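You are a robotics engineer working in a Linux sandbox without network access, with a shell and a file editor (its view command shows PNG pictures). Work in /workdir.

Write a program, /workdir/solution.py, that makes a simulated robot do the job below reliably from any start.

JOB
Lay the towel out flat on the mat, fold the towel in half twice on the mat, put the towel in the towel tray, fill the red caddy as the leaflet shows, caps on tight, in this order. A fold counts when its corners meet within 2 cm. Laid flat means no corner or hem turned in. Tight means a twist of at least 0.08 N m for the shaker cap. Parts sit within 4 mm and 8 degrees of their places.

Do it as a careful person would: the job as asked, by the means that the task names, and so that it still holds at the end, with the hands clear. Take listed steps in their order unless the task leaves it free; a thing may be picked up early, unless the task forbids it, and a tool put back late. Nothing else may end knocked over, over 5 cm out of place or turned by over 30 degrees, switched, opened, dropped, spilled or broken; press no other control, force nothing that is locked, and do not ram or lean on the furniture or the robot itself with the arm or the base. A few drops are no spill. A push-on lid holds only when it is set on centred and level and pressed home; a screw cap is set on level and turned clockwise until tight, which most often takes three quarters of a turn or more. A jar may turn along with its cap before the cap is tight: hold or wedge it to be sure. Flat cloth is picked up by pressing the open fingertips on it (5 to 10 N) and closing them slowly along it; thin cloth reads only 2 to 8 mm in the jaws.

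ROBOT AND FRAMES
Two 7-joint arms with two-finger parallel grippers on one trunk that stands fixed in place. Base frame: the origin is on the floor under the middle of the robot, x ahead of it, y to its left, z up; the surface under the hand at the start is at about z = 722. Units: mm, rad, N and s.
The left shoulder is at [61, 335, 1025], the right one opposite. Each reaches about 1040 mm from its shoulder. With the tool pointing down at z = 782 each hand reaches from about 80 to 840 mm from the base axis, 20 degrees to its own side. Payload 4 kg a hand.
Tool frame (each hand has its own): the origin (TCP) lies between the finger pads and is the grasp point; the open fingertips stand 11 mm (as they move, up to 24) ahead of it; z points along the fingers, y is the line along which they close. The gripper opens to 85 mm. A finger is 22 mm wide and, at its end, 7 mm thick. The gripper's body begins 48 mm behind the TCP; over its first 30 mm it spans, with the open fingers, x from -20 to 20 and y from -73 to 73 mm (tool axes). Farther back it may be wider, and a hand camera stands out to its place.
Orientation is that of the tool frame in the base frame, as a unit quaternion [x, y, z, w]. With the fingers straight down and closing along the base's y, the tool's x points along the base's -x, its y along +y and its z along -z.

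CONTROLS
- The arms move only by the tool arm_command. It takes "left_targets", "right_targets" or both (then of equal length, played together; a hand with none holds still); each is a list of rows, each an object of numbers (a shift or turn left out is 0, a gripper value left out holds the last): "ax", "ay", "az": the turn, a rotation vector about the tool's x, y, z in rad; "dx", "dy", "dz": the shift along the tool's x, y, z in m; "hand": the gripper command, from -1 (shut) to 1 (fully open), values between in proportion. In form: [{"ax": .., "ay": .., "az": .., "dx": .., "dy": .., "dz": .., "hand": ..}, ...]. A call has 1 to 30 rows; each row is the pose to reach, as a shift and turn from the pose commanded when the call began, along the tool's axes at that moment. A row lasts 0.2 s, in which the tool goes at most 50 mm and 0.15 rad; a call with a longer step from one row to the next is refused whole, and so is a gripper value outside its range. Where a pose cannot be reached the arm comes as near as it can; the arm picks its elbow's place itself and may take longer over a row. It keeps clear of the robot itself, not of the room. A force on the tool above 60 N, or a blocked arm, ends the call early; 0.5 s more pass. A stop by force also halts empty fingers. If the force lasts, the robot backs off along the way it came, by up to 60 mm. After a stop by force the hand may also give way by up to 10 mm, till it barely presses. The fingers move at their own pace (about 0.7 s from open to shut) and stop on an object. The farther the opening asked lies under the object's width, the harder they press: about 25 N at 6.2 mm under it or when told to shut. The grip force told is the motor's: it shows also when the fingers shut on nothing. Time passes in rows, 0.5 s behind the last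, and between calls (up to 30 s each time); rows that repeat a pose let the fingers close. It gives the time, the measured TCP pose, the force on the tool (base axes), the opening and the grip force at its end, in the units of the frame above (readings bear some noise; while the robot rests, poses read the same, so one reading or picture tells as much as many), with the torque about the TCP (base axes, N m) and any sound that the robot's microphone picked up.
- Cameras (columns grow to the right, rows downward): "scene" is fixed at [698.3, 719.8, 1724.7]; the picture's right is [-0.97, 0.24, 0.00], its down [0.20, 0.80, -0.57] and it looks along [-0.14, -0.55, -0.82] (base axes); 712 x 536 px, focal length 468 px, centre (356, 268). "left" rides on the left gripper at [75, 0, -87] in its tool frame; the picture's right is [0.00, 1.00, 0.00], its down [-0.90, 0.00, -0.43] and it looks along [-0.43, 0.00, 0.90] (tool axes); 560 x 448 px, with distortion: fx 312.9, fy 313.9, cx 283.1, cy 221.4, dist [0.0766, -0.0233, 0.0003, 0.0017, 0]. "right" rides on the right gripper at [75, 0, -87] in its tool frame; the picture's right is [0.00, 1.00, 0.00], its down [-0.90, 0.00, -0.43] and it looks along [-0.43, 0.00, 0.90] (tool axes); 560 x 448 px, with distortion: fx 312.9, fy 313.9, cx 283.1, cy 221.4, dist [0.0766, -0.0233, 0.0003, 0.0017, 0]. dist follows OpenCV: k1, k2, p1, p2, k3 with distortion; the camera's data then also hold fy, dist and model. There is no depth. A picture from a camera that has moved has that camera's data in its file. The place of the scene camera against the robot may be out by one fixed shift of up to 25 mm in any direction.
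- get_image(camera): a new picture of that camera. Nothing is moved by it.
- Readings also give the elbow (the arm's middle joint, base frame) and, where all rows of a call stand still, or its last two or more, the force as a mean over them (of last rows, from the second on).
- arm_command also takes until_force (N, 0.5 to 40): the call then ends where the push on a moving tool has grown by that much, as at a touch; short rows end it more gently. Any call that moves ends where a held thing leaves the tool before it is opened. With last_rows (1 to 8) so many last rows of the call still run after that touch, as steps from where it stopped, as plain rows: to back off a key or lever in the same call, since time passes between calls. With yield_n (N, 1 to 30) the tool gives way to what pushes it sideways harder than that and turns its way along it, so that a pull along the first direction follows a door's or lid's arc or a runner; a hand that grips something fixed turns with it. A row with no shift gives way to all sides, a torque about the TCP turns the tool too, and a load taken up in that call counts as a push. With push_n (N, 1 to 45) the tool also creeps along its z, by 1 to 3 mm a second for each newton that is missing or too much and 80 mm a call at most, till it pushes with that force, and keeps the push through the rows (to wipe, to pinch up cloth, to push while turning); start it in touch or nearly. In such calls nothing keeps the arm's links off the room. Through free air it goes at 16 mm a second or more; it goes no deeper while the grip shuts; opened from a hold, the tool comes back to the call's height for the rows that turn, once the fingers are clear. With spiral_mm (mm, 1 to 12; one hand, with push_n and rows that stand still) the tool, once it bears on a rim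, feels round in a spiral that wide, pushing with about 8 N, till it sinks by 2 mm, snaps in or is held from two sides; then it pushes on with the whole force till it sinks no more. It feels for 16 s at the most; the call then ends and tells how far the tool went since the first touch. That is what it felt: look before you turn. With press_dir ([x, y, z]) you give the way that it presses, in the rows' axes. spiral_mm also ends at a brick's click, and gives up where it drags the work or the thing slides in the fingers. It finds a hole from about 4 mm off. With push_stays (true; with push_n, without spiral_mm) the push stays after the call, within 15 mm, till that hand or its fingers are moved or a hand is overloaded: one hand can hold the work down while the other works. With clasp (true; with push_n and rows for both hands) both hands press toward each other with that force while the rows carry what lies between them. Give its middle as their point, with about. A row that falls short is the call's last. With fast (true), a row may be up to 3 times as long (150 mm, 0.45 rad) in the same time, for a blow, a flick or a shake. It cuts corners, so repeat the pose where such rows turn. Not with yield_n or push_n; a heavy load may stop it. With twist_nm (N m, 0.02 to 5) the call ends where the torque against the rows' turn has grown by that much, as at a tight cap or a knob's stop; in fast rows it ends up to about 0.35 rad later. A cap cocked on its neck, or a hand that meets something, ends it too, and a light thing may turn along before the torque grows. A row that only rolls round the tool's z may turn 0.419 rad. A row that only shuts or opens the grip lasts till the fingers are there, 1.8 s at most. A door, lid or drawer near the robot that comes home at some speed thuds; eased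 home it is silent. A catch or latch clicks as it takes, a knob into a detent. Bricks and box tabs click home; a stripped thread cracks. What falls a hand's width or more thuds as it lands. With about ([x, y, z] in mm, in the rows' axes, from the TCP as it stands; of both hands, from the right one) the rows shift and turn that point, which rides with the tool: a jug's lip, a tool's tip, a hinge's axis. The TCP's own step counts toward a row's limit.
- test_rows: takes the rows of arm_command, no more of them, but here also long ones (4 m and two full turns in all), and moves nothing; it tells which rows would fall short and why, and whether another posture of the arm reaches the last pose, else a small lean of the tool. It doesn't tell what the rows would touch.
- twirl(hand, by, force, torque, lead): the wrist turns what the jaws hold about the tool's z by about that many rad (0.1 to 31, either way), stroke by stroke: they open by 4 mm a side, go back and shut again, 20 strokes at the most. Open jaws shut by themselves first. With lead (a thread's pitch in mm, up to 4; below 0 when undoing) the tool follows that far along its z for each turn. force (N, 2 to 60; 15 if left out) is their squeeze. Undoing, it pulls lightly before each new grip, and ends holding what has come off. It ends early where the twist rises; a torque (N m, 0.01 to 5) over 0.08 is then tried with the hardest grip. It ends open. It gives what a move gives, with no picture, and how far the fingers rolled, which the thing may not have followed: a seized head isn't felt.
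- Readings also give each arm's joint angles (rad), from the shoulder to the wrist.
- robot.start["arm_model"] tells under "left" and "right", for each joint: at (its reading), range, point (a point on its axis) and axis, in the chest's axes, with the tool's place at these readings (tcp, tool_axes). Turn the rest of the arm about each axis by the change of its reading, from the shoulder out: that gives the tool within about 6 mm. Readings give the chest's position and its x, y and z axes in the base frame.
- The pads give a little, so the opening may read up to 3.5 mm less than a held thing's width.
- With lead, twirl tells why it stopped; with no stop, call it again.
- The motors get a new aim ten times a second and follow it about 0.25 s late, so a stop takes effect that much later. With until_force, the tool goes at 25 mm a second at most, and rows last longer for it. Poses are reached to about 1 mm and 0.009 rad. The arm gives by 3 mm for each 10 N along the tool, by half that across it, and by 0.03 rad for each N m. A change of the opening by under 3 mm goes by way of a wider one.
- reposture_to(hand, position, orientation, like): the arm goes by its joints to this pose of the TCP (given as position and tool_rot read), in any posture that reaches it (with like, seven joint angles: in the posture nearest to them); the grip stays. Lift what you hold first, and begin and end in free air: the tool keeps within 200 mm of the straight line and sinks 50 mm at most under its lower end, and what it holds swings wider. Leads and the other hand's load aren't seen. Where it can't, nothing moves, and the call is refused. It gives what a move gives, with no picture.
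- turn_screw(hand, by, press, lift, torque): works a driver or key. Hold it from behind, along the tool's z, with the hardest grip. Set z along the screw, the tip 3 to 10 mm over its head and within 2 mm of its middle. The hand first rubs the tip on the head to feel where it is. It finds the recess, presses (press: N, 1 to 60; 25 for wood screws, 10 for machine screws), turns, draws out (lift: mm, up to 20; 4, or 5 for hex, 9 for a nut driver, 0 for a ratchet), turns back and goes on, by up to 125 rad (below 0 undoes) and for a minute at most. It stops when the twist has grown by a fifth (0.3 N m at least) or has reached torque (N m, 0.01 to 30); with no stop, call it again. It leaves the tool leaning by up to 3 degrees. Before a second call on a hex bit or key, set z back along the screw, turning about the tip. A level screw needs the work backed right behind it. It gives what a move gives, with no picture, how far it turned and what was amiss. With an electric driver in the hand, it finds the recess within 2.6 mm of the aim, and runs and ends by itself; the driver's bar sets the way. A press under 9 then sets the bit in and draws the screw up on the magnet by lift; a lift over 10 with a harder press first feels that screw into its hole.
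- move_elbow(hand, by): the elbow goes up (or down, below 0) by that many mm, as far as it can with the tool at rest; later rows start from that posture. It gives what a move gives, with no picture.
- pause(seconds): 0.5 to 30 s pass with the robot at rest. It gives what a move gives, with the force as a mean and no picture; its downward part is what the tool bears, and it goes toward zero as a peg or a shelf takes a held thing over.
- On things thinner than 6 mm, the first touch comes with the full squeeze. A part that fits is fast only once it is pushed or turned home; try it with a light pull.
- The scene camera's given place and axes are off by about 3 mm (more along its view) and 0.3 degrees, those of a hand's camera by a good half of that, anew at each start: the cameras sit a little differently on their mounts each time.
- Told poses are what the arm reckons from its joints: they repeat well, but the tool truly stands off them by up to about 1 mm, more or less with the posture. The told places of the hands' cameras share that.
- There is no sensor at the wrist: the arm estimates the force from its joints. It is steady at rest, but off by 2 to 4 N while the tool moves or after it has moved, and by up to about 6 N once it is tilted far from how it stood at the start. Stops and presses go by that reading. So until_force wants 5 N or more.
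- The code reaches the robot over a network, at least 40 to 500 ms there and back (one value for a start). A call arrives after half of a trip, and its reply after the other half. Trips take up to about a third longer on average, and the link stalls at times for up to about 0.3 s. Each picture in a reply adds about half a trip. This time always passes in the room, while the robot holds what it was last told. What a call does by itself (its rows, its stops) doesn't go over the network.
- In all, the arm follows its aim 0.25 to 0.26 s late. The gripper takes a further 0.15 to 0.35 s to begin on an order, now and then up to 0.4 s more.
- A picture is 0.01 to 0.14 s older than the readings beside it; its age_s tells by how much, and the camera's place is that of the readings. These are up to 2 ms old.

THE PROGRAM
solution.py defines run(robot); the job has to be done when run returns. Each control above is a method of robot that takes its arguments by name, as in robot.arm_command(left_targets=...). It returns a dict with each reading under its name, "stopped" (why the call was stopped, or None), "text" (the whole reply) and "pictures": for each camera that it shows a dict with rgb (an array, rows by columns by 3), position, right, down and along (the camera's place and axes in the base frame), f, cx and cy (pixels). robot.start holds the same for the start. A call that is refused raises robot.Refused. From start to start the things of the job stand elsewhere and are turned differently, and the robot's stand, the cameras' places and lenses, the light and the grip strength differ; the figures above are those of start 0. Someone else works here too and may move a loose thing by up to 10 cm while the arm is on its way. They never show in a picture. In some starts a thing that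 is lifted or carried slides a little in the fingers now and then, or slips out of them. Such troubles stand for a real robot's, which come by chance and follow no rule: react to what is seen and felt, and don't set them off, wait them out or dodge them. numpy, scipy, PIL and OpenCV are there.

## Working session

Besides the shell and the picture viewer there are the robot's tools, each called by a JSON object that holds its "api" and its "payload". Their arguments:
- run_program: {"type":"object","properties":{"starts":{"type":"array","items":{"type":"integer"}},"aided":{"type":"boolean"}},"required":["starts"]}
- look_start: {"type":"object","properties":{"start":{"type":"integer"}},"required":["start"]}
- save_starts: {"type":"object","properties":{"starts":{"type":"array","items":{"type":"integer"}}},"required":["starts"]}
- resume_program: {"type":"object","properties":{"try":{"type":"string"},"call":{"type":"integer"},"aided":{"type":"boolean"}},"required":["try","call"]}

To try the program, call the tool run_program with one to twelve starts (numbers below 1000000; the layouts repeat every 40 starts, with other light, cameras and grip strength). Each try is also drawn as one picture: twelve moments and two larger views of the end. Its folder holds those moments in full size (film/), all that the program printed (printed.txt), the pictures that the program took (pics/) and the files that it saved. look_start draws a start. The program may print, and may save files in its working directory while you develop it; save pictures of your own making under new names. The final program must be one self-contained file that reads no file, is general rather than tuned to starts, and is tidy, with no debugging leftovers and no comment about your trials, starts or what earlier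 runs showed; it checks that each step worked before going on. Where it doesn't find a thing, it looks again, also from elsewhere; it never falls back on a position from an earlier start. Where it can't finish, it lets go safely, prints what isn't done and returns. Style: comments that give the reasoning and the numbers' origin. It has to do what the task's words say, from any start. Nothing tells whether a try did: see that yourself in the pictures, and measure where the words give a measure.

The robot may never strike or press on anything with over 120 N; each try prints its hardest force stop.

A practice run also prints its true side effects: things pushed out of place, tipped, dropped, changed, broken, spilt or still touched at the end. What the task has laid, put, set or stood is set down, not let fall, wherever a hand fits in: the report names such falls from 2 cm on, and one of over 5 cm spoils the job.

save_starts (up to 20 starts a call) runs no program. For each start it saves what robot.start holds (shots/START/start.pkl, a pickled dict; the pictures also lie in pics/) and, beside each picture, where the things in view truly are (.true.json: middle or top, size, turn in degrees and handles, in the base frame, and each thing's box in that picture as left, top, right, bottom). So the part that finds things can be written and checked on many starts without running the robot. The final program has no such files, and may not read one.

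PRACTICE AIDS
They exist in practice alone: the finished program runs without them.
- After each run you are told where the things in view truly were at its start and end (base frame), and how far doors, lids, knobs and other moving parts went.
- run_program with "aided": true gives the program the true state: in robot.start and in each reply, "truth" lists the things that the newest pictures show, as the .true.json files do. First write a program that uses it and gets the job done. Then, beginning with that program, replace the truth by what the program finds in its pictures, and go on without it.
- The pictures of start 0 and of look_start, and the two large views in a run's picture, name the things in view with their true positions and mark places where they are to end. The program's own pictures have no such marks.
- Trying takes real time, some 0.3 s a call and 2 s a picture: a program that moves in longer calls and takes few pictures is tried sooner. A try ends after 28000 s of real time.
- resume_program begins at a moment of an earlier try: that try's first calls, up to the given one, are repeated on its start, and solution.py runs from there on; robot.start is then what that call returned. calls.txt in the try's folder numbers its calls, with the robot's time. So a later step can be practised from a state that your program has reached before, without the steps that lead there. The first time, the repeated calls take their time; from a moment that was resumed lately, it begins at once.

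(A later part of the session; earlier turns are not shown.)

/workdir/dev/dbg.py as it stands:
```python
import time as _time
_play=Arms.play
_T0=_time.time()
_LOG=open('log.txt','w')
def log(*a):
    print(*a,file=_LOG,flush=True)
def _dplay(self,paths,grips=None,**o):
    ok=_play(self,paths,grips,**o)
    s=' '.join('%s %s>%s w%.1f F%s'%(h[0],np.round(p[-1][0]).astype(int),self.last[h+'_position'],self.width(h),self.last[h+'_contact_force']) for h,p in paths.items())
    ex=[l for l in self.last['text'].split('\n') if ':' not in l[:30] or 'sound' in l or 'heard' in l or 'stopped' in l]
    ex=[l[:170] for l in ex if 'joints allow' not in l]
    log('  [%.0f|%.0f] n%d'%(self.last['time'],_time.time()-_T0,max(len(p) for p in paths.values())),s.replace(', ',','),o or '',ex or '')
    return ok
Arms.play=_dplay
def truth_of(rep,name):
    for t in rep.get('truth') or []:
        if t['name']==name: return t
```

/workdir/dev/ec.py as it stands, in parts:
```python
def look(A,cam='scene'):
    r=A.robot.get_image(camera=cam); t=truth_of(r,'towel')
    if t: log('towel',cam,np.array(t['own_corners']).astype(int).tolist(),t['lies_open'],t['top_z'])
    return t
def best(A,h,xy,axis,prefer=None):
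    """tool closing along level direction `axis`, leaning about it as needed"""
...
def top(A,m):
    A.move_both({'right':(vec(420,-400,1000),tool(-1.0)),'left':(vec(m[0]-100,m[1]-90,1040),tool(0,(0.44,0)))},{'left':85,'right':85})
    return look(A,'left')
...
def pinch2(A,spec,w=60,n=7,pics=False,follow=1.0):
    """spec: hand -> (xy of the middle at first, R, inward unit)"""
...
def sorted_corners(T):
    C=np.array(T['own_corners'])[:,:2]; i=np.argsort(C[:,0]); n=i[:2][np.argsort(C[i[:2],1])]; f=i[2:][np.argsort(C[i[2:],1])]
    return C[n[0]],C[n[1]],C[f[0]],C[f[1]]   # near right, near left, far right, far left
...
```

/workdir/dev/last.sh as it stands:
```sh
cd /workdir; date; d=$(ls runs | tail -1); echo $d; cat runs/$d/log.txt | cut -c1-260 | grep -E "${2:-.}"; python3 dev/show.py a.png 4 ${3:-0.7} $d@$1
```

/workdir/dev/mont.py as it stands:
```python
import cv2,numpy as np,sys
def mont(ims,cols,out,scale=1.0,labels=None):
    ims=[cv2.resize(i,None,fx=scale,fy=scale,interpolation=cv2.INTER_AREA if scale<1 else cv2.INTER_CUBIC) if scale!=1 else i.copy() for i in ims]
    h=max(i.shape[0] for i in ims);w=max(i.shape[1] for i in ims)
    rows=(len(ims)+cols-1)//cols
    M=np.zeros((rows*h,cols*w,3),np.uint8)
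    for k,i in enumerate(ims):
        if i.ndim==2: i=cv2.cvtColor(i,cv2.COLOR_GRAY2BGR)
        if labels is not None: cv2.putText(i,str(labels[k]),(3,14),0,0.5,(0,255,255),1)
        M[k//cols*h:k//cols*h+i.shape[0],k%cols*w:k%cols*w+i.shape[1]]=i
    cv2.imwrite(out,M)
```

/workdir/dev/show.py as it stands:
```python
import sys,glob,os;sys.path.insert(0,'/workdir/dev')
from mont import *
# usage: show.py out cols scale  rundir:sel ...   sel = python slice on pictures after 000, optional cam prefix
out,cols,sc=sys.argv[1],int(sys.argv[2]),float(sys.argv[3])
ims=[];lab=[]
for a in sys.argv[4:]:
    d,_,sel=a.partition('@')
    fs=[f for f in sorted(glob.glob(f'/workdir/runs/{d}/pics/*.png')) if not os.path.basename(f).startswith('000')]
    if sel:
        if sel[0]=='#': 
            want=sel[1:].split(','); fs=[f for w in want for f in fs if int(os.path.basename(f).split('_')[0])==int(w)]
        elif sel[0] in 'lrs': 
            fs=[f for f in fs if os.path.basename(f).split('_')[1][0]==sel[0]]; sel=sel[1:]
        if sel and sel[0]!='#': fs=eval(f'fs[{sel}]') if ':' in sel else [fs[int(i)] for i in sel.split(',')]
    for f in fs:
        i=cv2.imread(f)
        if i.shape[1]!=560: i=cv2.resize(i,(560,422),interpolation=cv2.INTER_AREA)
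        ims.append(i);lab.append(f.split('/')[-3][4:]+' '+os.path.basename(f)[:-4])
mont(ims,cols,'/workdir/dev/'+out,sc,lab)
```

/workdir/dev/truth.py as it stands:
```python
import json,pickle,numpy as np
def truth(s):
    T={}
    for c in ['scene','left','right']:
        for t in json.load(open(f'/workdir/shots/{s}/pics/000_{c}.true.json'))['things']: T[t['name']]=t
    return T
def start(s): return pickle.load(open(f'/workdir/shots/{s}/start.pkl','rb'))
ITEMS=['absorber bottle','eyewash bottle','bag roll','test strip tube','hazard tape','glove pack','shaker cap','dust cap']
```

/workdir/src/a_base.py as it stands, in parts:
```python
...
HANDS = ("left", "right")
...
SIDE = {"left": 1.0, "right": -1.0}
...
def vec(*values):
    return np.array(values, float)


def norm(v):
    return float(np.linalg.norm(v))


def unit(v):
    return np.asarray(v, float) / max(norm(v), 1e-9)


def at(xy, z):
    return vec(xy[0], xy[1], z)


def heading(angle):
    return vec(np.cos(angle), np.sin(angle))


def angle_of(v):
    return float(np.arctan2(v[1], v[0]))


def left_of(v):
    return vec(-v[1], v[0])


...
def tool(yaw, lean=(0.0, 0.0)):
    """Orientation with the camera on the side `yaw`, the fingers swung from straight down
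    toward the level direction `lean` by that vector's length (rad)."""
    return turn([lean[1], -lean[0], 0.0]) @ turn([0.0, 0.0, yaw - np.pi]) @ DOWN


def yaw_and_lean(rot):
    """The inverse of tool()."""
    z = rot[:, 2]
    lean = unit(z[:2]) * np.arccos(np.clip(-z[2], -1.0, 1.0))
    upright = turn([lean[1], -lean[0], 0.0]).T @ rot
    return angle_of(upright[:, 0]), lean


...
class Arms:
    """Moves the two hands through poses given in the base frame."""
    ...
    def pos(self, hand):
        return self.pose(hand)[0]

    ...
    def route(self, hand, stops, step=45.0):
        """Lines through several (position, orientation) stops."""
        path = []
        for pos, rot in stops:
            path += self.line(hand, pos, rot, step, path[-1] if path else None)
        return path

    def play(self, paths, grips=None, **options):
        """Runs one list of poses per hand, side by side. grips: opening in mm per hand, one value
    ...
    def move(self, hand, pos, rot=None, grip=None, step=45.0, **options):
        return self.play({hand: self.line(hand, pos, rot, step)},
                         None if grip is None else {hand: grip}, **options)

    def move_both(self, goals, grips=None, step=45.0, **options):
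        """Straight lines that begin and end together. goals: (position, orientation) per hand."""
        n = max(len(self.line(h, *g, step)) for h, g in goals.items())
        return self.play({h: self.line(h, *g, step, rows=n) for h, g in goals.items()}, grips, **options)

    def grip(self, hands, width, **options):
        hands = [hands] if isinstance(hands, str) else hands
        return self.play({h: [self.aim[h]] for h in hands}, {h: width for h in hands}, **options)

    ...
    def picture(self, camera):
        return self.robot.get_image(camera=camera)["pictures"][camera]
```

View /workdir/dev/a.png

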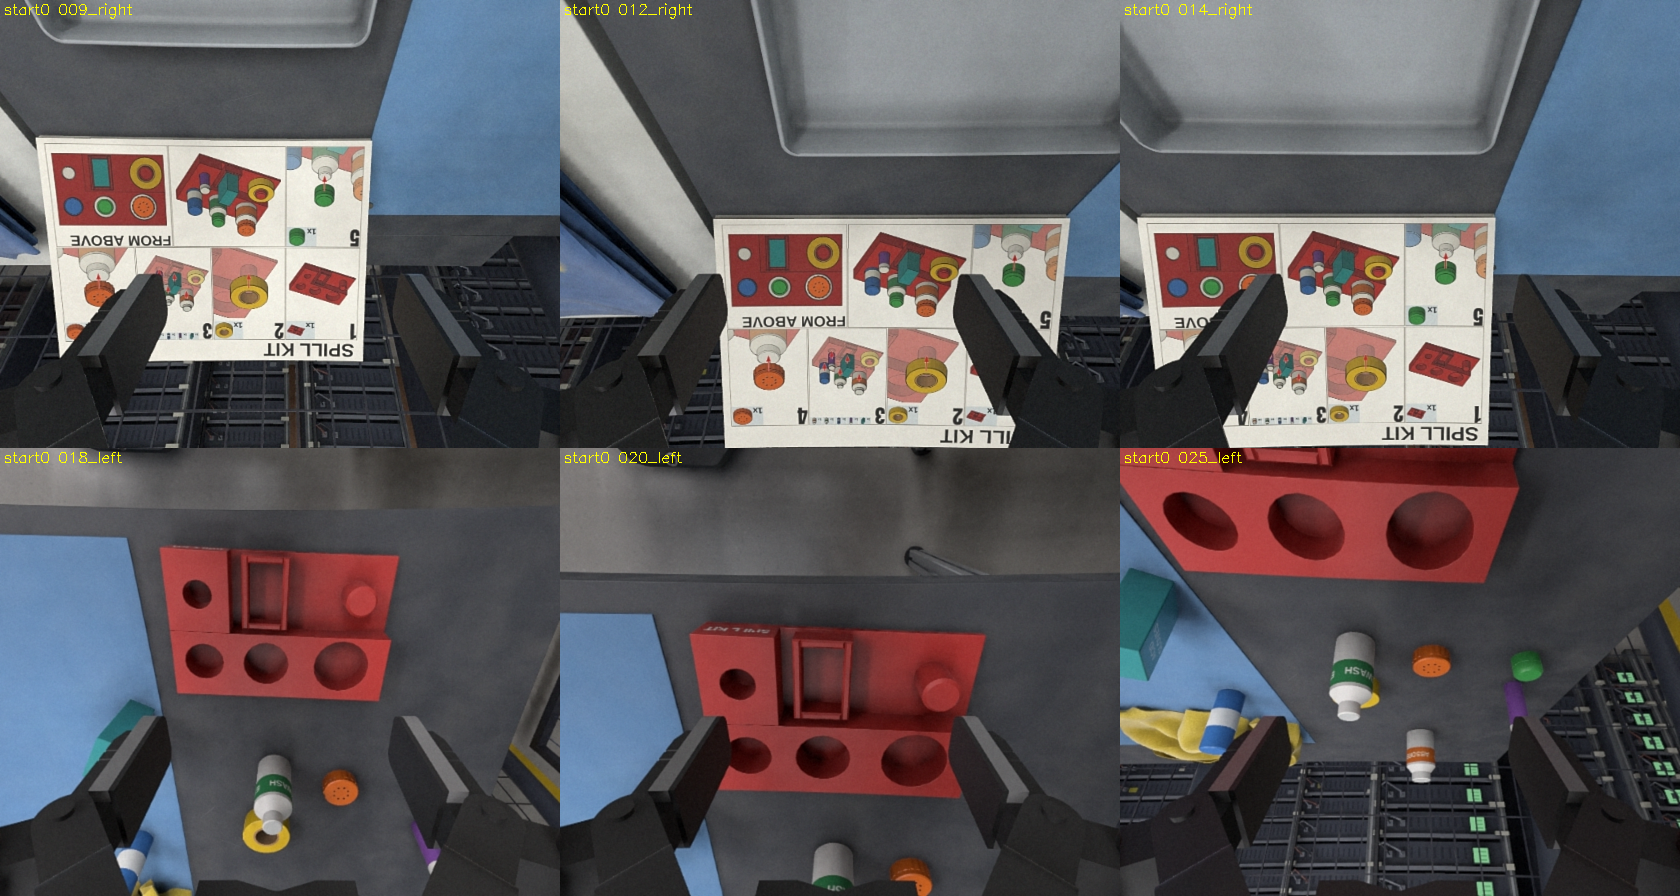

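```bash
cd /workdir && cat > dev/e7.py <<'E'
def midfold(A,P,d,half,centre,spin,w=50,n=7,name=''):
    """P: hand->pinch point; d: unit, direction in which the hands travel when laying down (after spin)"""
    e=unit(P['left']-P['right']); ax=left_of(e)
    Rs={h:best(A,h,P[h],ax,prefer=angle_of(e*SIDE[h])) for h in HANDS}
    log({h:np.round(np.r_[yaw_and_lean(Rs[h])[0],yaw_and_lean(Rs[h])[1]],2) for h in HANDS})
    pinch2(A,{h:(P[h],Rs[h],vec(0,0)) for h in HANDS},w=w,n=n,follow=0,pics=True)
    W=norm(A.pos('left')-A.pos('right')); log('W',W)
    e2=heading(angle_of(e)+spin); mid=(P['left']+P['right'])/2
    H=746+half-20
    def g(xy,z,f=1.0,lean=0.0,W=W+4):
        ee=heading(angle_of(e)+spin*f)
        return {h:(at(xy+ee*SIDE[h]*W/2,z),tool(yaw_and_lean(Rs[h])[0]+spin*f,-d*lean)) for h in HANDS}
    go=lambda S,step=35:A.play({h:A.route(h,[s[h] for s in S],step) for h in HANDS})
    go([g(mid,H+35,0)],30); look(A);look(A,'left');look(A,'right')
    end=centre+d*(half/2-10)
    A.move_both(g(end-d*(half+60),H+30),step=30); look(A)
    go([g(end-d*(half+10),H-15),g(end-d*60,775,lean=0.4),g(end,750,lean=0.7)],25); look(A);look(A,'left');look(A,'right')
    A.grip(HANDS,30); look(A,'left')
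    A.move_both({h:(A.aim[h][0]-A.aim[h][1][:,2]*80,A.aim[h][1]) for h in HANDS})
def run(robot):
    A=Arms(robot)
    T=look(A,'left'); m=vec(*truth_of(robot.start,'mat')['top'])
    nr,nl,fr,fl=sorted_corners(T)
    ml,mr=(nl+fl)/2,(nr+fr)/2; e=unit(ml-mr)
    midfold(A,{'left':ml-e*14,'right':mr+e*14},vec(1,0),197,vec(m[0]-60,m[1]-95),0.0)
    top(A,m)
E
cat src/a_base.py dev/dbg.py dev/ec.py dev/e7.py > solution.py; tail -3 runs/011_start18/calls.txt | cut -c1-200
```

```text
60 114.5 s arm_command
61 118.5 s arm_command
62 118.9 s get_image
```

{"api": "resume_program", "payload": {"try": "011_start18", "call": 62, "aided": true}}

```text
start 18: the program ran to its end; ended at 158 s after 21 calls; force stops 0; side effects: none; picture: runs/015_start18/film.png
truly, at the start (base frame, mm): towel middle [742.0, 134.0, 739.0], its own corners [[700.0, 191.0, 723.0], [806.0, 162.0, 723.0], [793.0, 112.0, 737.0], [599.0, 59.0, 723.0]], 31% lying open; mat top [600.0, 5.0, 722.0], turned -90.0 degrees; tray top [510.0, -390.0, 724.0], turned -90.0 degrees; spill kit caddy middle [395.0, 357.0, 736.0], turned -91.0 degrees; absorber bottle middle [559.0, 444.0, 757.0], turned -112.0 degrees; eyewash bottle middle [747.0, 298.0, 757.0], turned -8.0 degrees; bag roll middle [752.0, 488.0, 755.0], turned -99.0 degrees; test strip tube middle [507.0, 565.0, 750.0], turned -132.0 degrees; hazard tape middle [599.0, 370.0, 729.0], turned -95.0 degrees; glove pack middle [603.0, 240.0, 752.0], turned -131.0 degrees; shaker cap middle [708.0, 558.0, 727.0], turned -67.0 degrees; dust cap middle [511.0, 298.0, 730.0], turned 180.0 degrees; towel tray middle [510.0, -390.0, 735.0], turned -90.0 degrees
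truly, at the end (base frame, mm): towel middle [501.0, -90.0, 725.0], its own corners [[400.0, -233.0, 723.0], [404.0, 59.0, 726.0], [395.0, 42.0, 730.0], [434.0, -247.0, 730.0]], 52% lying open; mat top [600.0, 5.0, 722.0], turned -90.0 degrees; tray top [510.0, -390.0, 724.0], turned -90.0 degrees; spill kit caddy middle [395.0, 357.0, 736.0], turned -91.0 degrees; absorber bottle middle [559.0, 444.0, 757.0], turned -112.0 degrees; eyewash bottle middle [747.0, 298.0, 757.0], turned -8.0 degrees; bag roll middle [752.0, 488.0, 755.0], turned -99.0 degrees; test strip tube middle [507.0, 565.0, 750.0], turned -132.0 degrees; hazard tape middle [599.0, 370.0, 729.0], turned -95.0 degrees; glove pack middle [603.0, 240.0, 752.0], turned -131.0 degrees; shaker cap middle [708.0, 558.0, 727.0], turned -67.0 degrees; dust cap middle [511.0, 298.0, 730.0], turned 180.0 degrees; towel tray middle [510.0, -390.0, 735.0], turned -90.0 degrees; lockout padlock middle [440.0, -743.0, 755.0], turned -8.0 degrees
```

```bash
cd /workdir && bash dev/last.sh -12: . 0.7
```

```text
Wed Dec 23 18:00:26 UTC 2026
015_start18
towel left [[757, -232, 723], [772, 42, 723], [378, 52, 723], [392, -243, 727]] 0.95 745.0
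{'left': array([1.57, 0.  , 0.  ]), 'right': array([-1.57,  0.  ,  0.  ])}
  [124|4] n14 l [575  33 814]>[575.3,31.2,816.0] w50.0 F[-0.7,-0.4,0.1] r [ 575 -224  814]>[572.9,-223.4,814.9] w50.4 F[0.5,0.4,1.5]  
  [126|6] n2 l [575  33 748]>[575.8,32.0,749.1] w50.0 F[0.4,0.0,-0.2] r [ 575 -224  748]>[573.5,-222.9,748.7] w50.4 F[0.9,-0.2,1.4]  
  [135|21] n10 l [575  33 748]>[576.7,31.0,747.3] w2.8 F[0.2,-2.1,7.1] r [ 575 -224  748]>[574.0,-222.6,747.5] w2.8 F[-0.5,-0.7,7.2] {'push_n': 7} 
W 253.61445148098323
  [139|31] n8 l [575  34 958]>[575.5,34.2,953.6] w2.8 F[-0.2,-0.6,0.0] r [ 575 -224  958]>[575.4,-225.3,955.2] w2.8 F[-0.7,1.6,-0.3]  
towel scene [[595, -230, 734], [588, 55, 750], [575, 47, 747], [566, -242, 766]] 0.08 946.0
towel left [[588, -230, 733], [579, 55, 749], [568, 47, 746], [562, -243, 766]] 0.07 946.0
towel right [[582, -230, 733], [580, 55, 749], [569, 47, 746], [557, -242, 767]] 0.07 946.0
  [143|42] n7 l [372  39 953]>[371.9,40.5,950.3] w2.8 F[0.0,-0.8,1.1] r [ 371 -219  953]>[371.3,-219.4,950.5] w2.8 F[0.0,0.7,0.9]  
towel scene [[405, -223, 732], [396, 61, 748], [389, 53, 744], [373, -236, 761]] 0.09 942.0
  [148|57] n14 l [629  39 750]>[585.4,39.8,762.8] w2.8 F[0.3,-1.3,0.7] r [ 628 -219  750]>[607.5,-219.1,754.8] w2.8 F[0.1,1.4,0.3]  ['left hand out of reach, approached as far as the arm can: row 13 (row 13: the arm is stretched; short by 24.0 mm and 0.105 rad
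towel scene [[400, -233, 723], [404, 59, 726], [395, 42, 730], [434, -247, 730]] 0.5 756.0
towel left [[400, -233, 723], [404, 59, 726], [395, 42, 730], [434, -247, 730]] 0.5 755.0
towel right [[400, -233, 723], [404, 59, 726], [395, 42, 730], [434, -247, 730]] 0.5 755.0
  [151|67] n1 l [585  40 763]>[585.3,39.9,762.8] w30.0 F[-0.1,-1.4,0.8] r [ 608 -219  755]>[607.4,-219.1,754.9] w29.5 F[-0.1,1.3,0.2]  
towel left [[400, -233, 723], [404, 59, 726], [395, 42, 730], [434, -247, 730]] 0.51 741.0
  [153|73] n2 l [623  39 833]>[587.3,40.0,767.1] w29.5 F[-0.5,0.0,-0.9] r [ 653 -219  821]>[608.2,-218.8,755.9] w29.5 F[0.9,-0.1,0.8]  ['left hand out of reach, approached as far as the arm can: row 1 (row 1: joint 4, 6 at its end (1 is at the shoulder); short
  [158|79] n17 r [ 420 -400 1000]>[419.4,-399.5,1001.0] w85.3 F[-0.3,1.4,-0.2] l [ 500  -85 1040]>[500.0,-83.4,1041.2] w85.3 F[0.0,0.1,-0.8]  
towel left [[400, -233, 723], [404, 59, 726], [395, 42, 730], [434, -247, 730]] 0.52 738.0
```

View /workdir/dev/a.png

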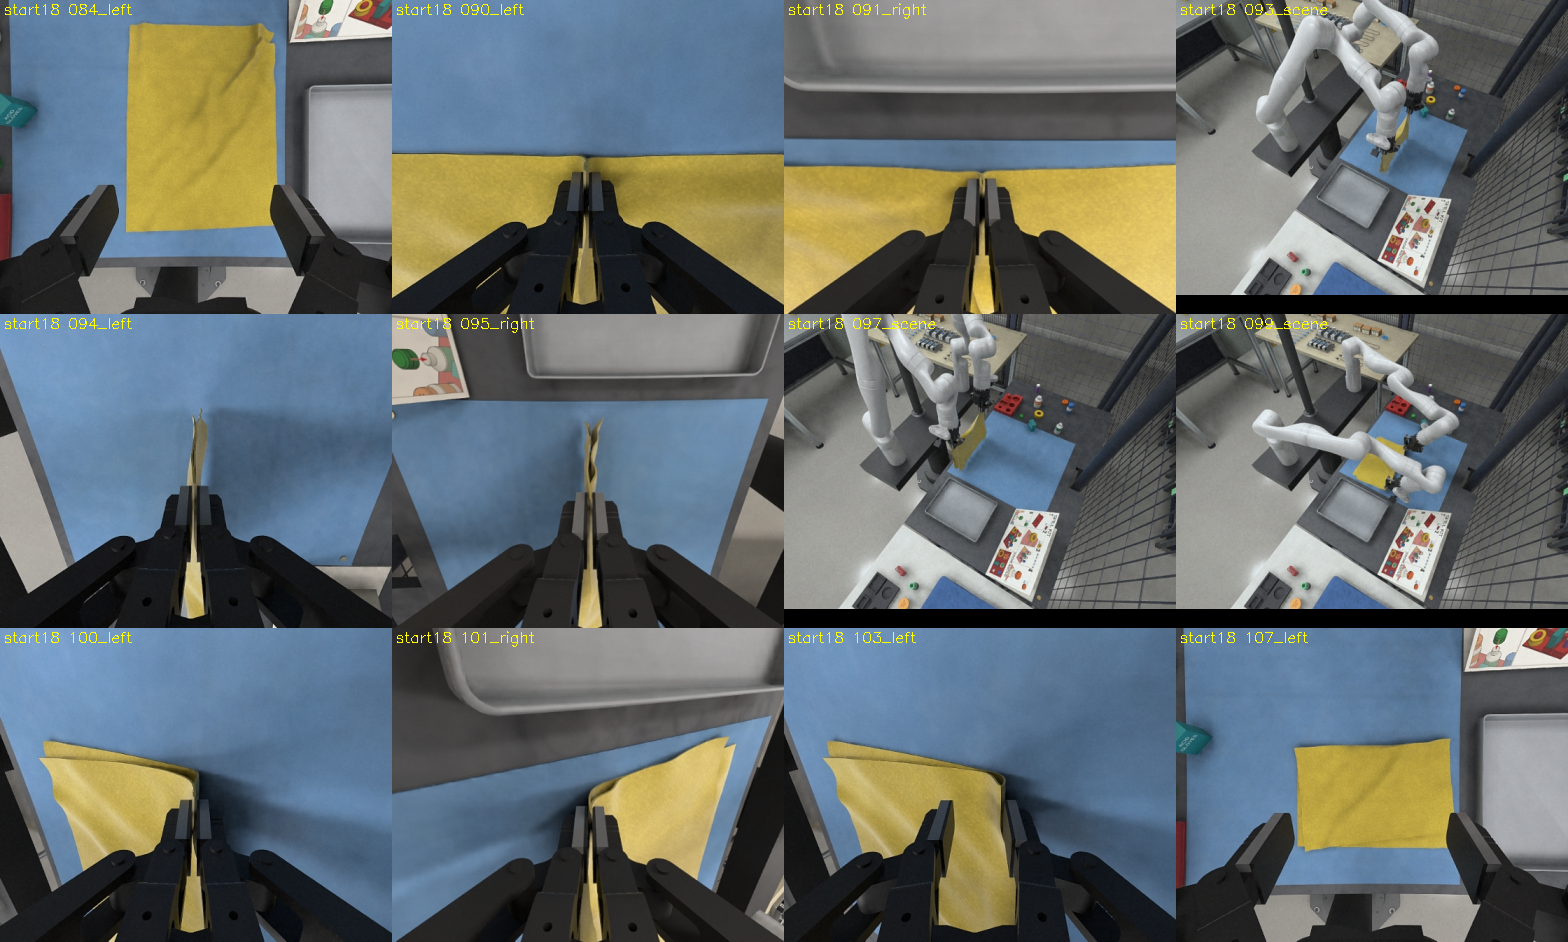

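```bash
cd /workdir && sed -i 's/go(\[g(end-d\*(half+10),H-15),g(end-d\*60,775,lean=0.4),g(end,750,lean=0.7)\],25)/go([g(end-d*(half+10),H-15),g(end-d*60,775),g(end,752)],25)/' dev/e7.py && sed -n '1,/^def run/p' dev/e7.py | sed '$d' >> dev/ec.py && cat > dev/e8.py <<'E'
def run(robot):
    A=Arms(robot)
    T=look(A,'left'); m=vec(*truth_of(robot.start,'mat')['top'])
    A.move('left',vec(400,100,1000),tool(1.5))
    P={'left':vec(415+16,-96),'right':vec(600-18,-90)}
    midfold(A,P,vec(0,1),147,vec(510,m[1]-95),0.0,w=60)
    top(A,m)
E
cat src/a_base.py dev/dbg.py dev/ec.py dev/e8.py > solution.py; tail -2 runs/015_start18/calls.txt | cut -c1-200
```

```text
82 157.7 s arm_command
83 158.1 s get_image
```

{"api": "resume_program", "payload": {"try": "015_start18", "call": 83, "aided": true}}

```text
start 18: the program ran to its end; ended at 209 s after 23 calls; force stops 0; side effects: none; picture: runs/016_start18/film.png
truly, at the start (base frame, mm): towel middle [742.0, 134.0, 739.0], its own corners [[700.0, 191.0, 723.0], [806.0, 162.0, 723.0], [793.0, 112.0, 737.0], [599.0, 59.0, 723.0]], 31% lying open; mat top [600.0, 5.0, 722.0], turned -90.0 degrees; tray top [510.0, -390.0, 724.0], turned -90.0 degrees; spill kit caddy middle [395.0, 357.0, 736.0], turned -91.0 degrees; absorber bottle middle [559.0, 444.0, 757.0], turned -112.0 degrees; eyewash bottle middle [747.0, 298.0, 757.0], turned -8.0 degrees; bag roll middle [752.0, 488.0, 755.0], turned -99.0 degrees; test strip tube middle [507.0, 565.0, 750.0], turned -132.0 degrees; hazard tape middle [599.0, 370.0, 729.0], turned -95.0 degrees; glove pack middle [603.0, 240.0, 752.0], turned -131.0 degrees; shaker cap middle [708.0, 558.0, 727.0], turned -67.0 degrees; dust cap middle [511.0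, 298.0, 730.0], turned 180.0 degrees; towel tray middle [510.0, -390.0, 735.0], turned -90.0 degrees
truly, at the end (base frame, mm): towel middle [508.0, -75.0, 729.0], its own corners [[413.0, -153.0, 723.0], [428.0, -122.0, 723.0], [404.0, -116.0, 723.0], [429.0, -151.0, 734.0]], 27% lying open; mat top [600.0, 5.0, 722.0], turned -90.0 degrees; tray top [510.0, -390.0, 724.0], turned -90.0 degrees; spill kit caddy middle [395.0, 357.0, 736.0], turned -91.0 degrees; absorber bottle middle [559.0, 444.0, 757.0], turned -112.0 degrees; eyewash bottle middle [747.0, 298.0, 757.0], turned -8.0 degrees; bag roll middle [752.0, 488.0, 755.0], turned -99.0 degrees; test strip tube middle [507.0, 565.0, 750.0], turned -132.0 degrees; hazard tape middle [599.0, 370.0, 729.0], turned -95.0 degrees; glove pack middle [603.0, 240.0, 752.0], turned -131.0 degrees; shaker cap middle [708.0, 558.0, 727.0], turned -67.0 degrees; dust cap middle [511.0, 298.0, 730.0], turned 180.0 degrees; towel tray middle [510.0, -390.0, 735.0], turned -90.0 degrees; lockout padlock middle [440.0, -743.0, 755.0], turned -8.0 degrees; pocket lamp middle [523.0, -758.0, 753.0], turned -90.0 degrees
```

```bash
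cd /workdir && bash dev/last.sh -12: . 0.7
```

```text
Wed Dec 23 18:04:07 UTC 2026
016_start18
towel left [[400, -233, 723], [404, 59, 726], [395, 42, 730], [434, -247, 730]] 0.52 738.0
  [162|62] n13 l [ 400  100 1000]>[401.1,101.0,1000.3] w85.3 F[-0.1,0.2,0.4]  
{'left': array([-3.1,  0. ,  0. ]), 'right': array([0.04, 0.  , 0.  ])}
  [172|67] n33 l [431 -96 814]>[431.0,-95.5,814.0] w60.3 F[0.0,-0.6,1.6] r [582 -90 814]>[582.6,-90.4,814.3] w60.3 F[-1.0,0.0,1.1]  
  [173|69] n2 l [431 -96 748]>[431.7,-95.1,747.8] w60.3 F[-0.1,-0.3,0.9] r [582 -90 748]>[582.8,-90.5,748.4] w60.3 F[0.3,-0.2,-0.1]  
  [182|99] n10 l [431 -96 748]>[432.4,-97.4,749.5] w8.0 F[1.5,-0.6,6.8] r [582 -90 748]>[583.4,-90.4,747.9] w3.6 F[-0.9,0.7,7.0] {'push_n': 7} 
W 151.17063206853373
  [185|114] n6 l [429 -96 908]>[428.8,-93.7,903.6] w4.8 F[1.5,0.3,-0.5] r [584 -90 908]>[583.8,-90.3,904.8] w3.6 F[-1.2,1.3,-0.1]  
towel scene [[409, -100, 758], [426, -87, 729], [399, -84, 772], [422, -119, 765]] 0.08 904.0
towel left [[408, -97, 758], [426, -84, 729], [398, -83, 772], [422, -118, 765]] 0.08 904.0
towel right [[408, -95, 758], [426, -81, 730], [398, -81, 772], [422, -117, 765]] 0.08 904.0
  [192|130] n5 l [ 432 -237  903]>[432.0,-222.2,898.5] w4.8 F[0.5,0.3,-0.1] r [ 588 -230  903]>[587.8,-231.3,899.1] w3.6 F[-1.3,2.4,0.7]  ['left hand out of reach, approached as far as the arm can: row 5 (row 5: the arm would meet the other arm; short by 12.0 
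towel scene [[411, -231, 754], [428, -228, 724], [401, -222, 767], [421, -252, 762]] 0.08 899.0
  [196|142] n12 l [432 -30 752]>[432.6,-30.1,752.6] w4.8 F[1.2,-1.3,1.0] r [588 -23 752]>[588.6,-22.2,753.7] w3.6 F[-3.0,0.1,3.8]  
towel scene [[413, -151, 723], [428, -120, 723], [404, -113, 723], [427, -146, 735]] 0.23 773.0
towel left [[413, -151, 723], [428, -120, 723], [404, -113, 723], [427, -146, 735]] 0.23 773.0
towel right [[413, -151, 723], [428, -120, 723], [404, -113, 723], [427, -146, 735]] 0.23 773.0
  [200|153] n1 l [432 -30 752]>[432.3,-30.1,752.4] w29.5 F[-0.9,-1.3,-0.2] r [588 -23 752]>[588.7,-21.9,753.5] w30.4 F[0.6,1.3,0.3]  
towel left [[413, -154, 723], [428, -122, 723], [404, -116, 723], [429, -151, 734]] 0.25 769.0
  [203|159] n2 l [432 -30 832]>[432.6,-30.2,832.8] w29.5 F[-0.8,0.0,-0.3] r [588 -23 832]>[588.3,-22.5,830.4] w30.4 F[0.3,0.8,0.6]  
  [209|163] n24 r [ 420 -400 1000]>[418.8,-398.7,998.9] w85.3 F[-0.2,0.5,-0.7] l [ 500  -85 1040]>[501.1,-86.0,1040.4] w85.3 F[-0.4,0.3,-1.2]  
towel left [[413, -153, 723], [428, -122, 723], [404, -116, 723], [429, -151, 734]] 0.27 768.0
```

View /workdir/dev/a.png

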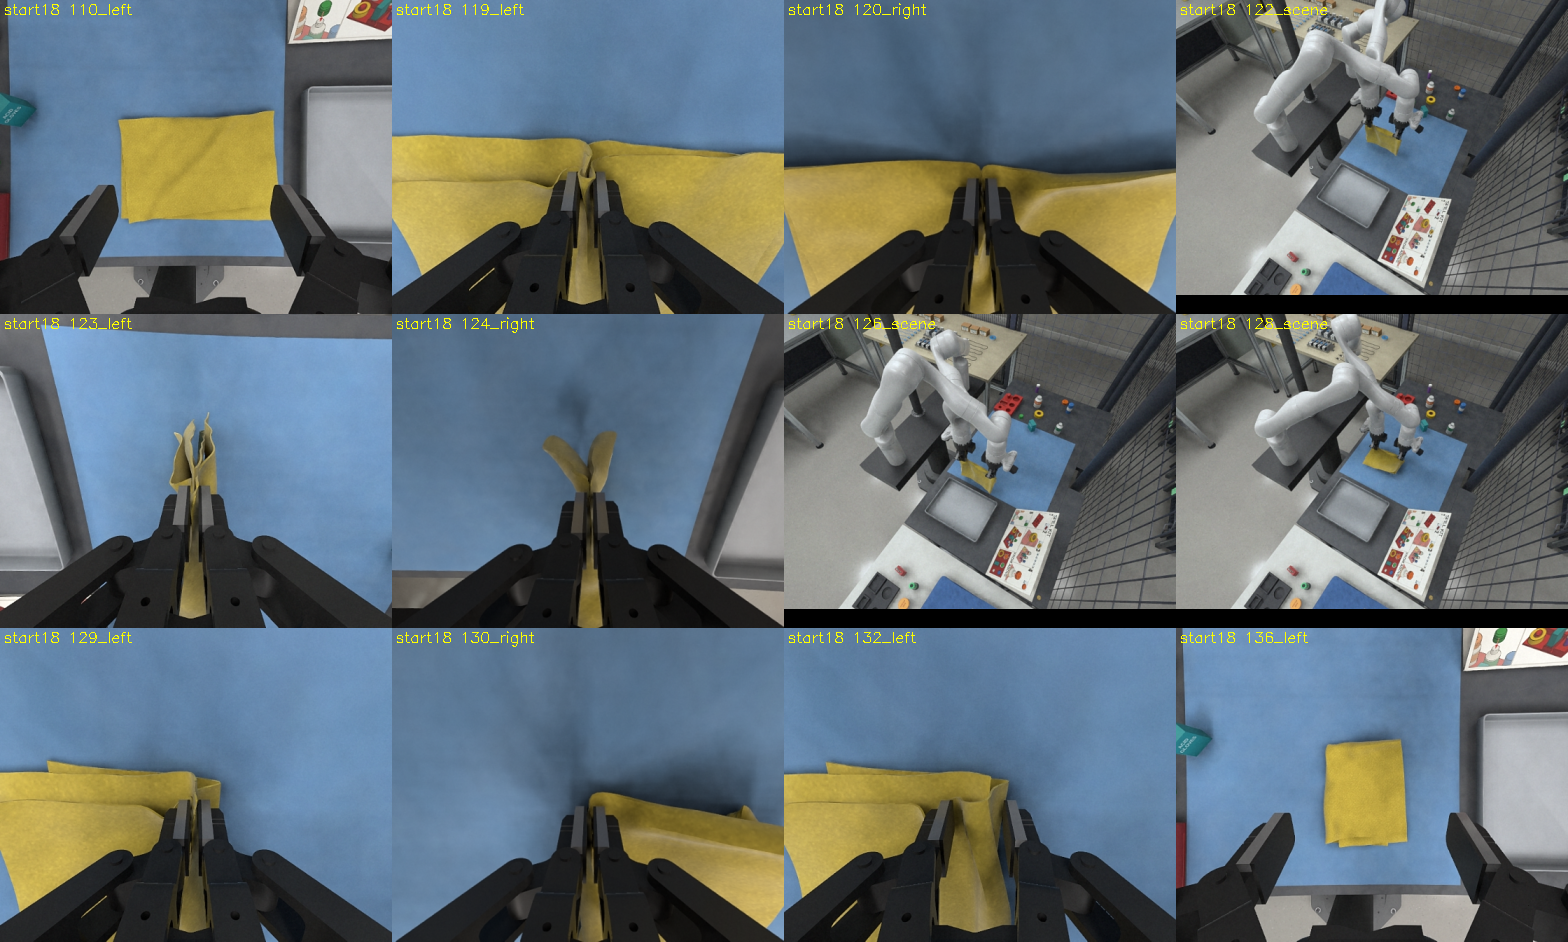

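```bash
cd /workdir && cat > src/b_view.py <<'E'


class View:
    """One picture with the geometry of its camera."""

    def __init__(self, picture, opening=None):
        self.rgb = np.asarray(picture["rgb"], np.float32)
        self.origin = vec(*picture["position"])
        axes = np.array([picture[k] for k in ("right", "down", "along")], float)
        u, _, vt = np.linalg.svd(axes)
        self.axes = u @ vt
        self.matrix = np.array([[picture["f"], 0.0, picture["cx"]],
                                [0.0, picture.get("fy", picture["f"]), picture["cy"]], [0.0, 0.0, 1.0]])
        self.dist = np.array(picture.get("dist", np.zeros(5)), float)
        self.height, self.width = self.rgb.shape[:2]

    def project(self, points):
        """Pixels of base-frame points; points behind the camera land far outside the picture."""
        local = (np.asarray(points, float) - self.origin) @ self.axes.T
        depth = np.maximum(local[..., 2], 1e-3)
        x, y = np.clip(local[..., 0] / depth, -1.6, 1.6), np.clip(local[..., 1] / depth, -1.6, 1.6)
        k1, k2, p1, p2, k3 = self.dist
        r2 = x * x + y * y
        radial = 1.0 + np.minimum(r2, 1.6) * (k1 + np.minimum(r2, 1.6) * (k2 + np.minimum(r2, 1.6) * k3))
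        u = x * radial + 2 * p1 * x * y + p2 * (r2 + 2 * x * x)
        v = y * radial + p1 * (r2 + 2 * y * y) + 2 * p2 * x * y
        return np.stack([u * self.matrix[0, 0] + self.matrix[0, 2],
                         v * self.matrix[1, 1] + self.matrix[1, 2]], -1)

    def rays(self, pixels):
        pixels = np.asarray(pixels, np.float64).reshape(-1, 1, 2)
        flat = cv2.undistortPoints(pixels, self.matrix, self.dist).reshape(-1, 2)
        rays = np.c_[flat, np.ones(len(flat))] @ self.axes
        return rays / np.linalg.norm(rays, axis=1, keepdims=True)

    def on_plane(self, pixels, z):
        rays = self.rays(pixels)
        return self.origin + rays * ((z - self.origin[2]) / np.minimum(rays[:, 2], -1e-3))[:, None]
E
python3 - <<'E'
import sys;sys.path.insert(0,'dev')
exec(open('src/a_base.py').read()+open('src/b_view.py').read())
from truth import *
from mont import mont
S=start(0); print({k:(v if k!='rgb' else v.shape) for k,v in S['pictures']['left'].items()})
ims=[]
for s in range(0,40,2):
    S=start(s); ims.append(S['pictures']['left']['rgb'][...,::-1].copy())
mont(ims,5,'dev/a.png',0.6,list(range(0,40,2)))
E
```

```text
{'position': array([ 460.5,  407.5, 1057.4]), 'right': array([1.3e-03, 1.0e+00, 1.0e-04]), 'down': array([ 0.9021, -0.0013,  0.4315]), 'along': array([ 4.315e-01, -5.000e-04, -9.021e-01]), 'f': 312.9, 'cx': 283.1, 'cy': 221.4, 'fy': 313.9, 'dist': array([ 0.0766, -0.0233,  0.0003,  0.0017,  0.    ]), 'model': 'radial', 'age_s': 0.032, 'rgb': (448, 560, 3)}
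```

View /workdir/dev/a.png

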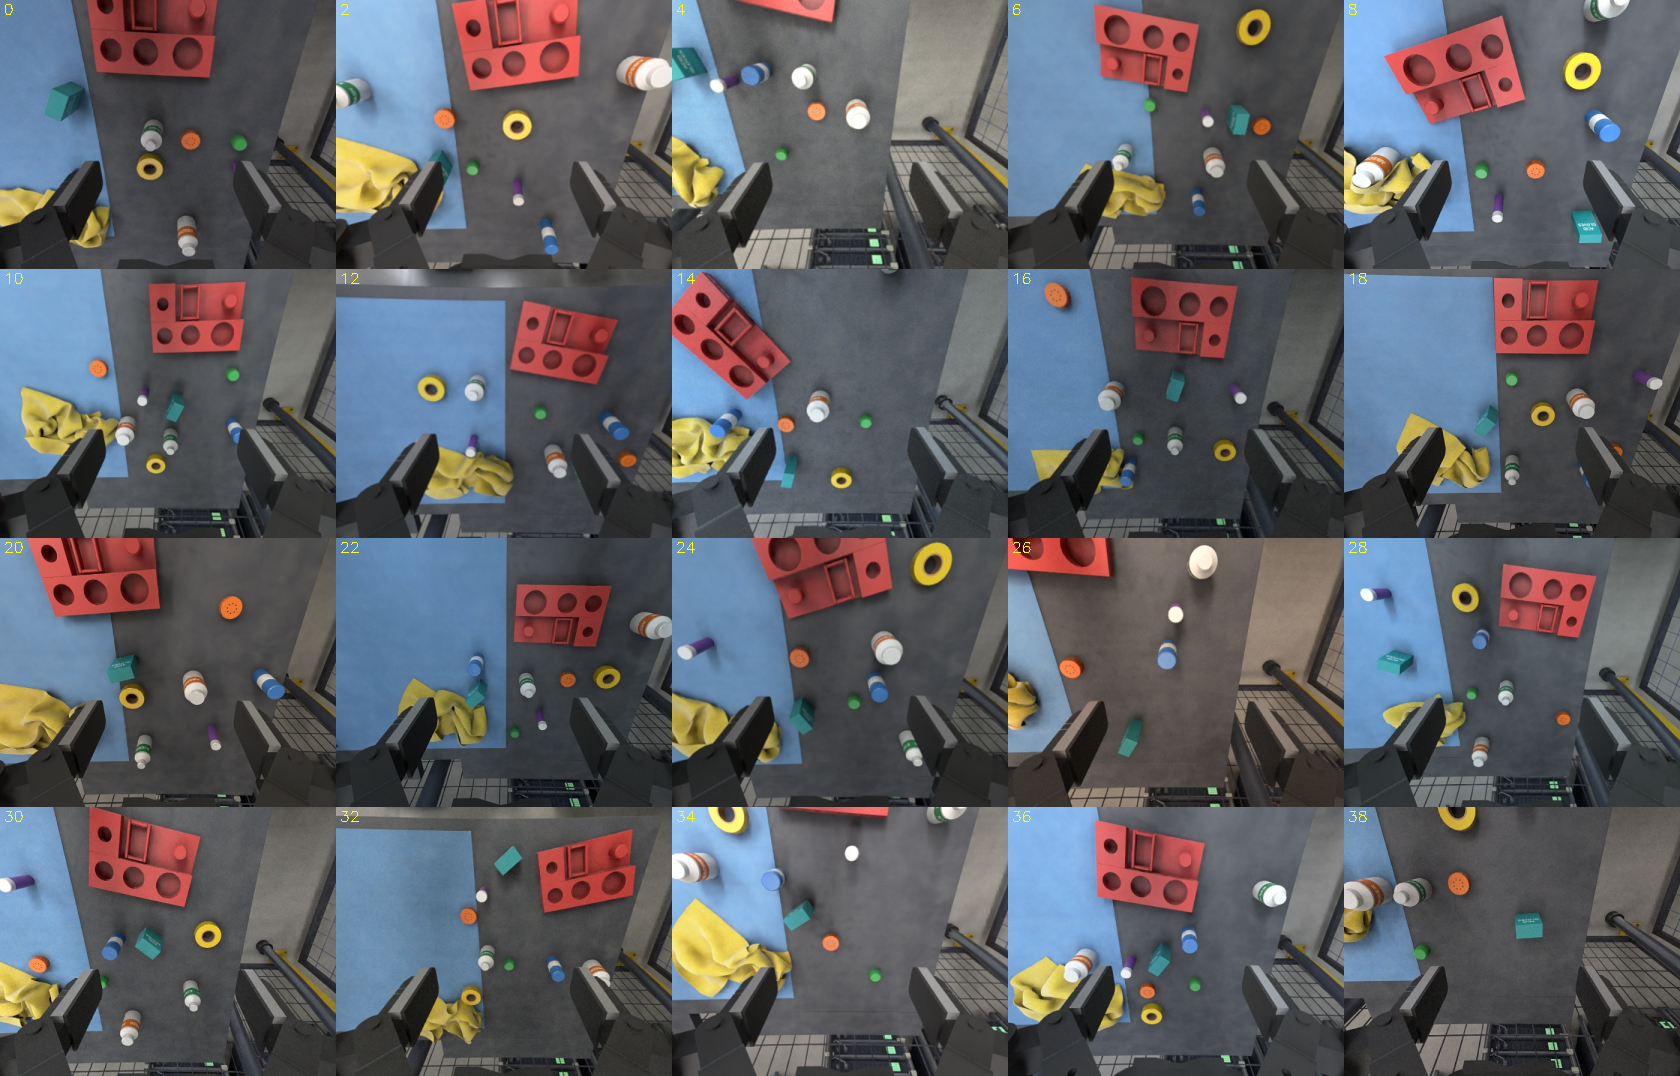

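```bash
cd /workdir && ls runs/007_start18/pics/*.png | xargs -n1 basename | tr '\n' ' '; python3 dev/show.py a.png 6 0.5 007_start18@r0:4 007_start18@l0:2 007_start21@r0:4 007_start21@l0:2 007_start1@r0:4 007_start1@l0:2 007_start25@r0:4 007_start25@l0:2
```

```text
000_left.png 000_right.png 000_scene.png 011_scene.png 013_right.png 016_right.png 018_right.png 021_right.png 023_scene.png 028_scene.png 030_left.png 032_left.png 035_left.png 038_left.png 042_scene.png 045_scene.png 050_left.png 
```

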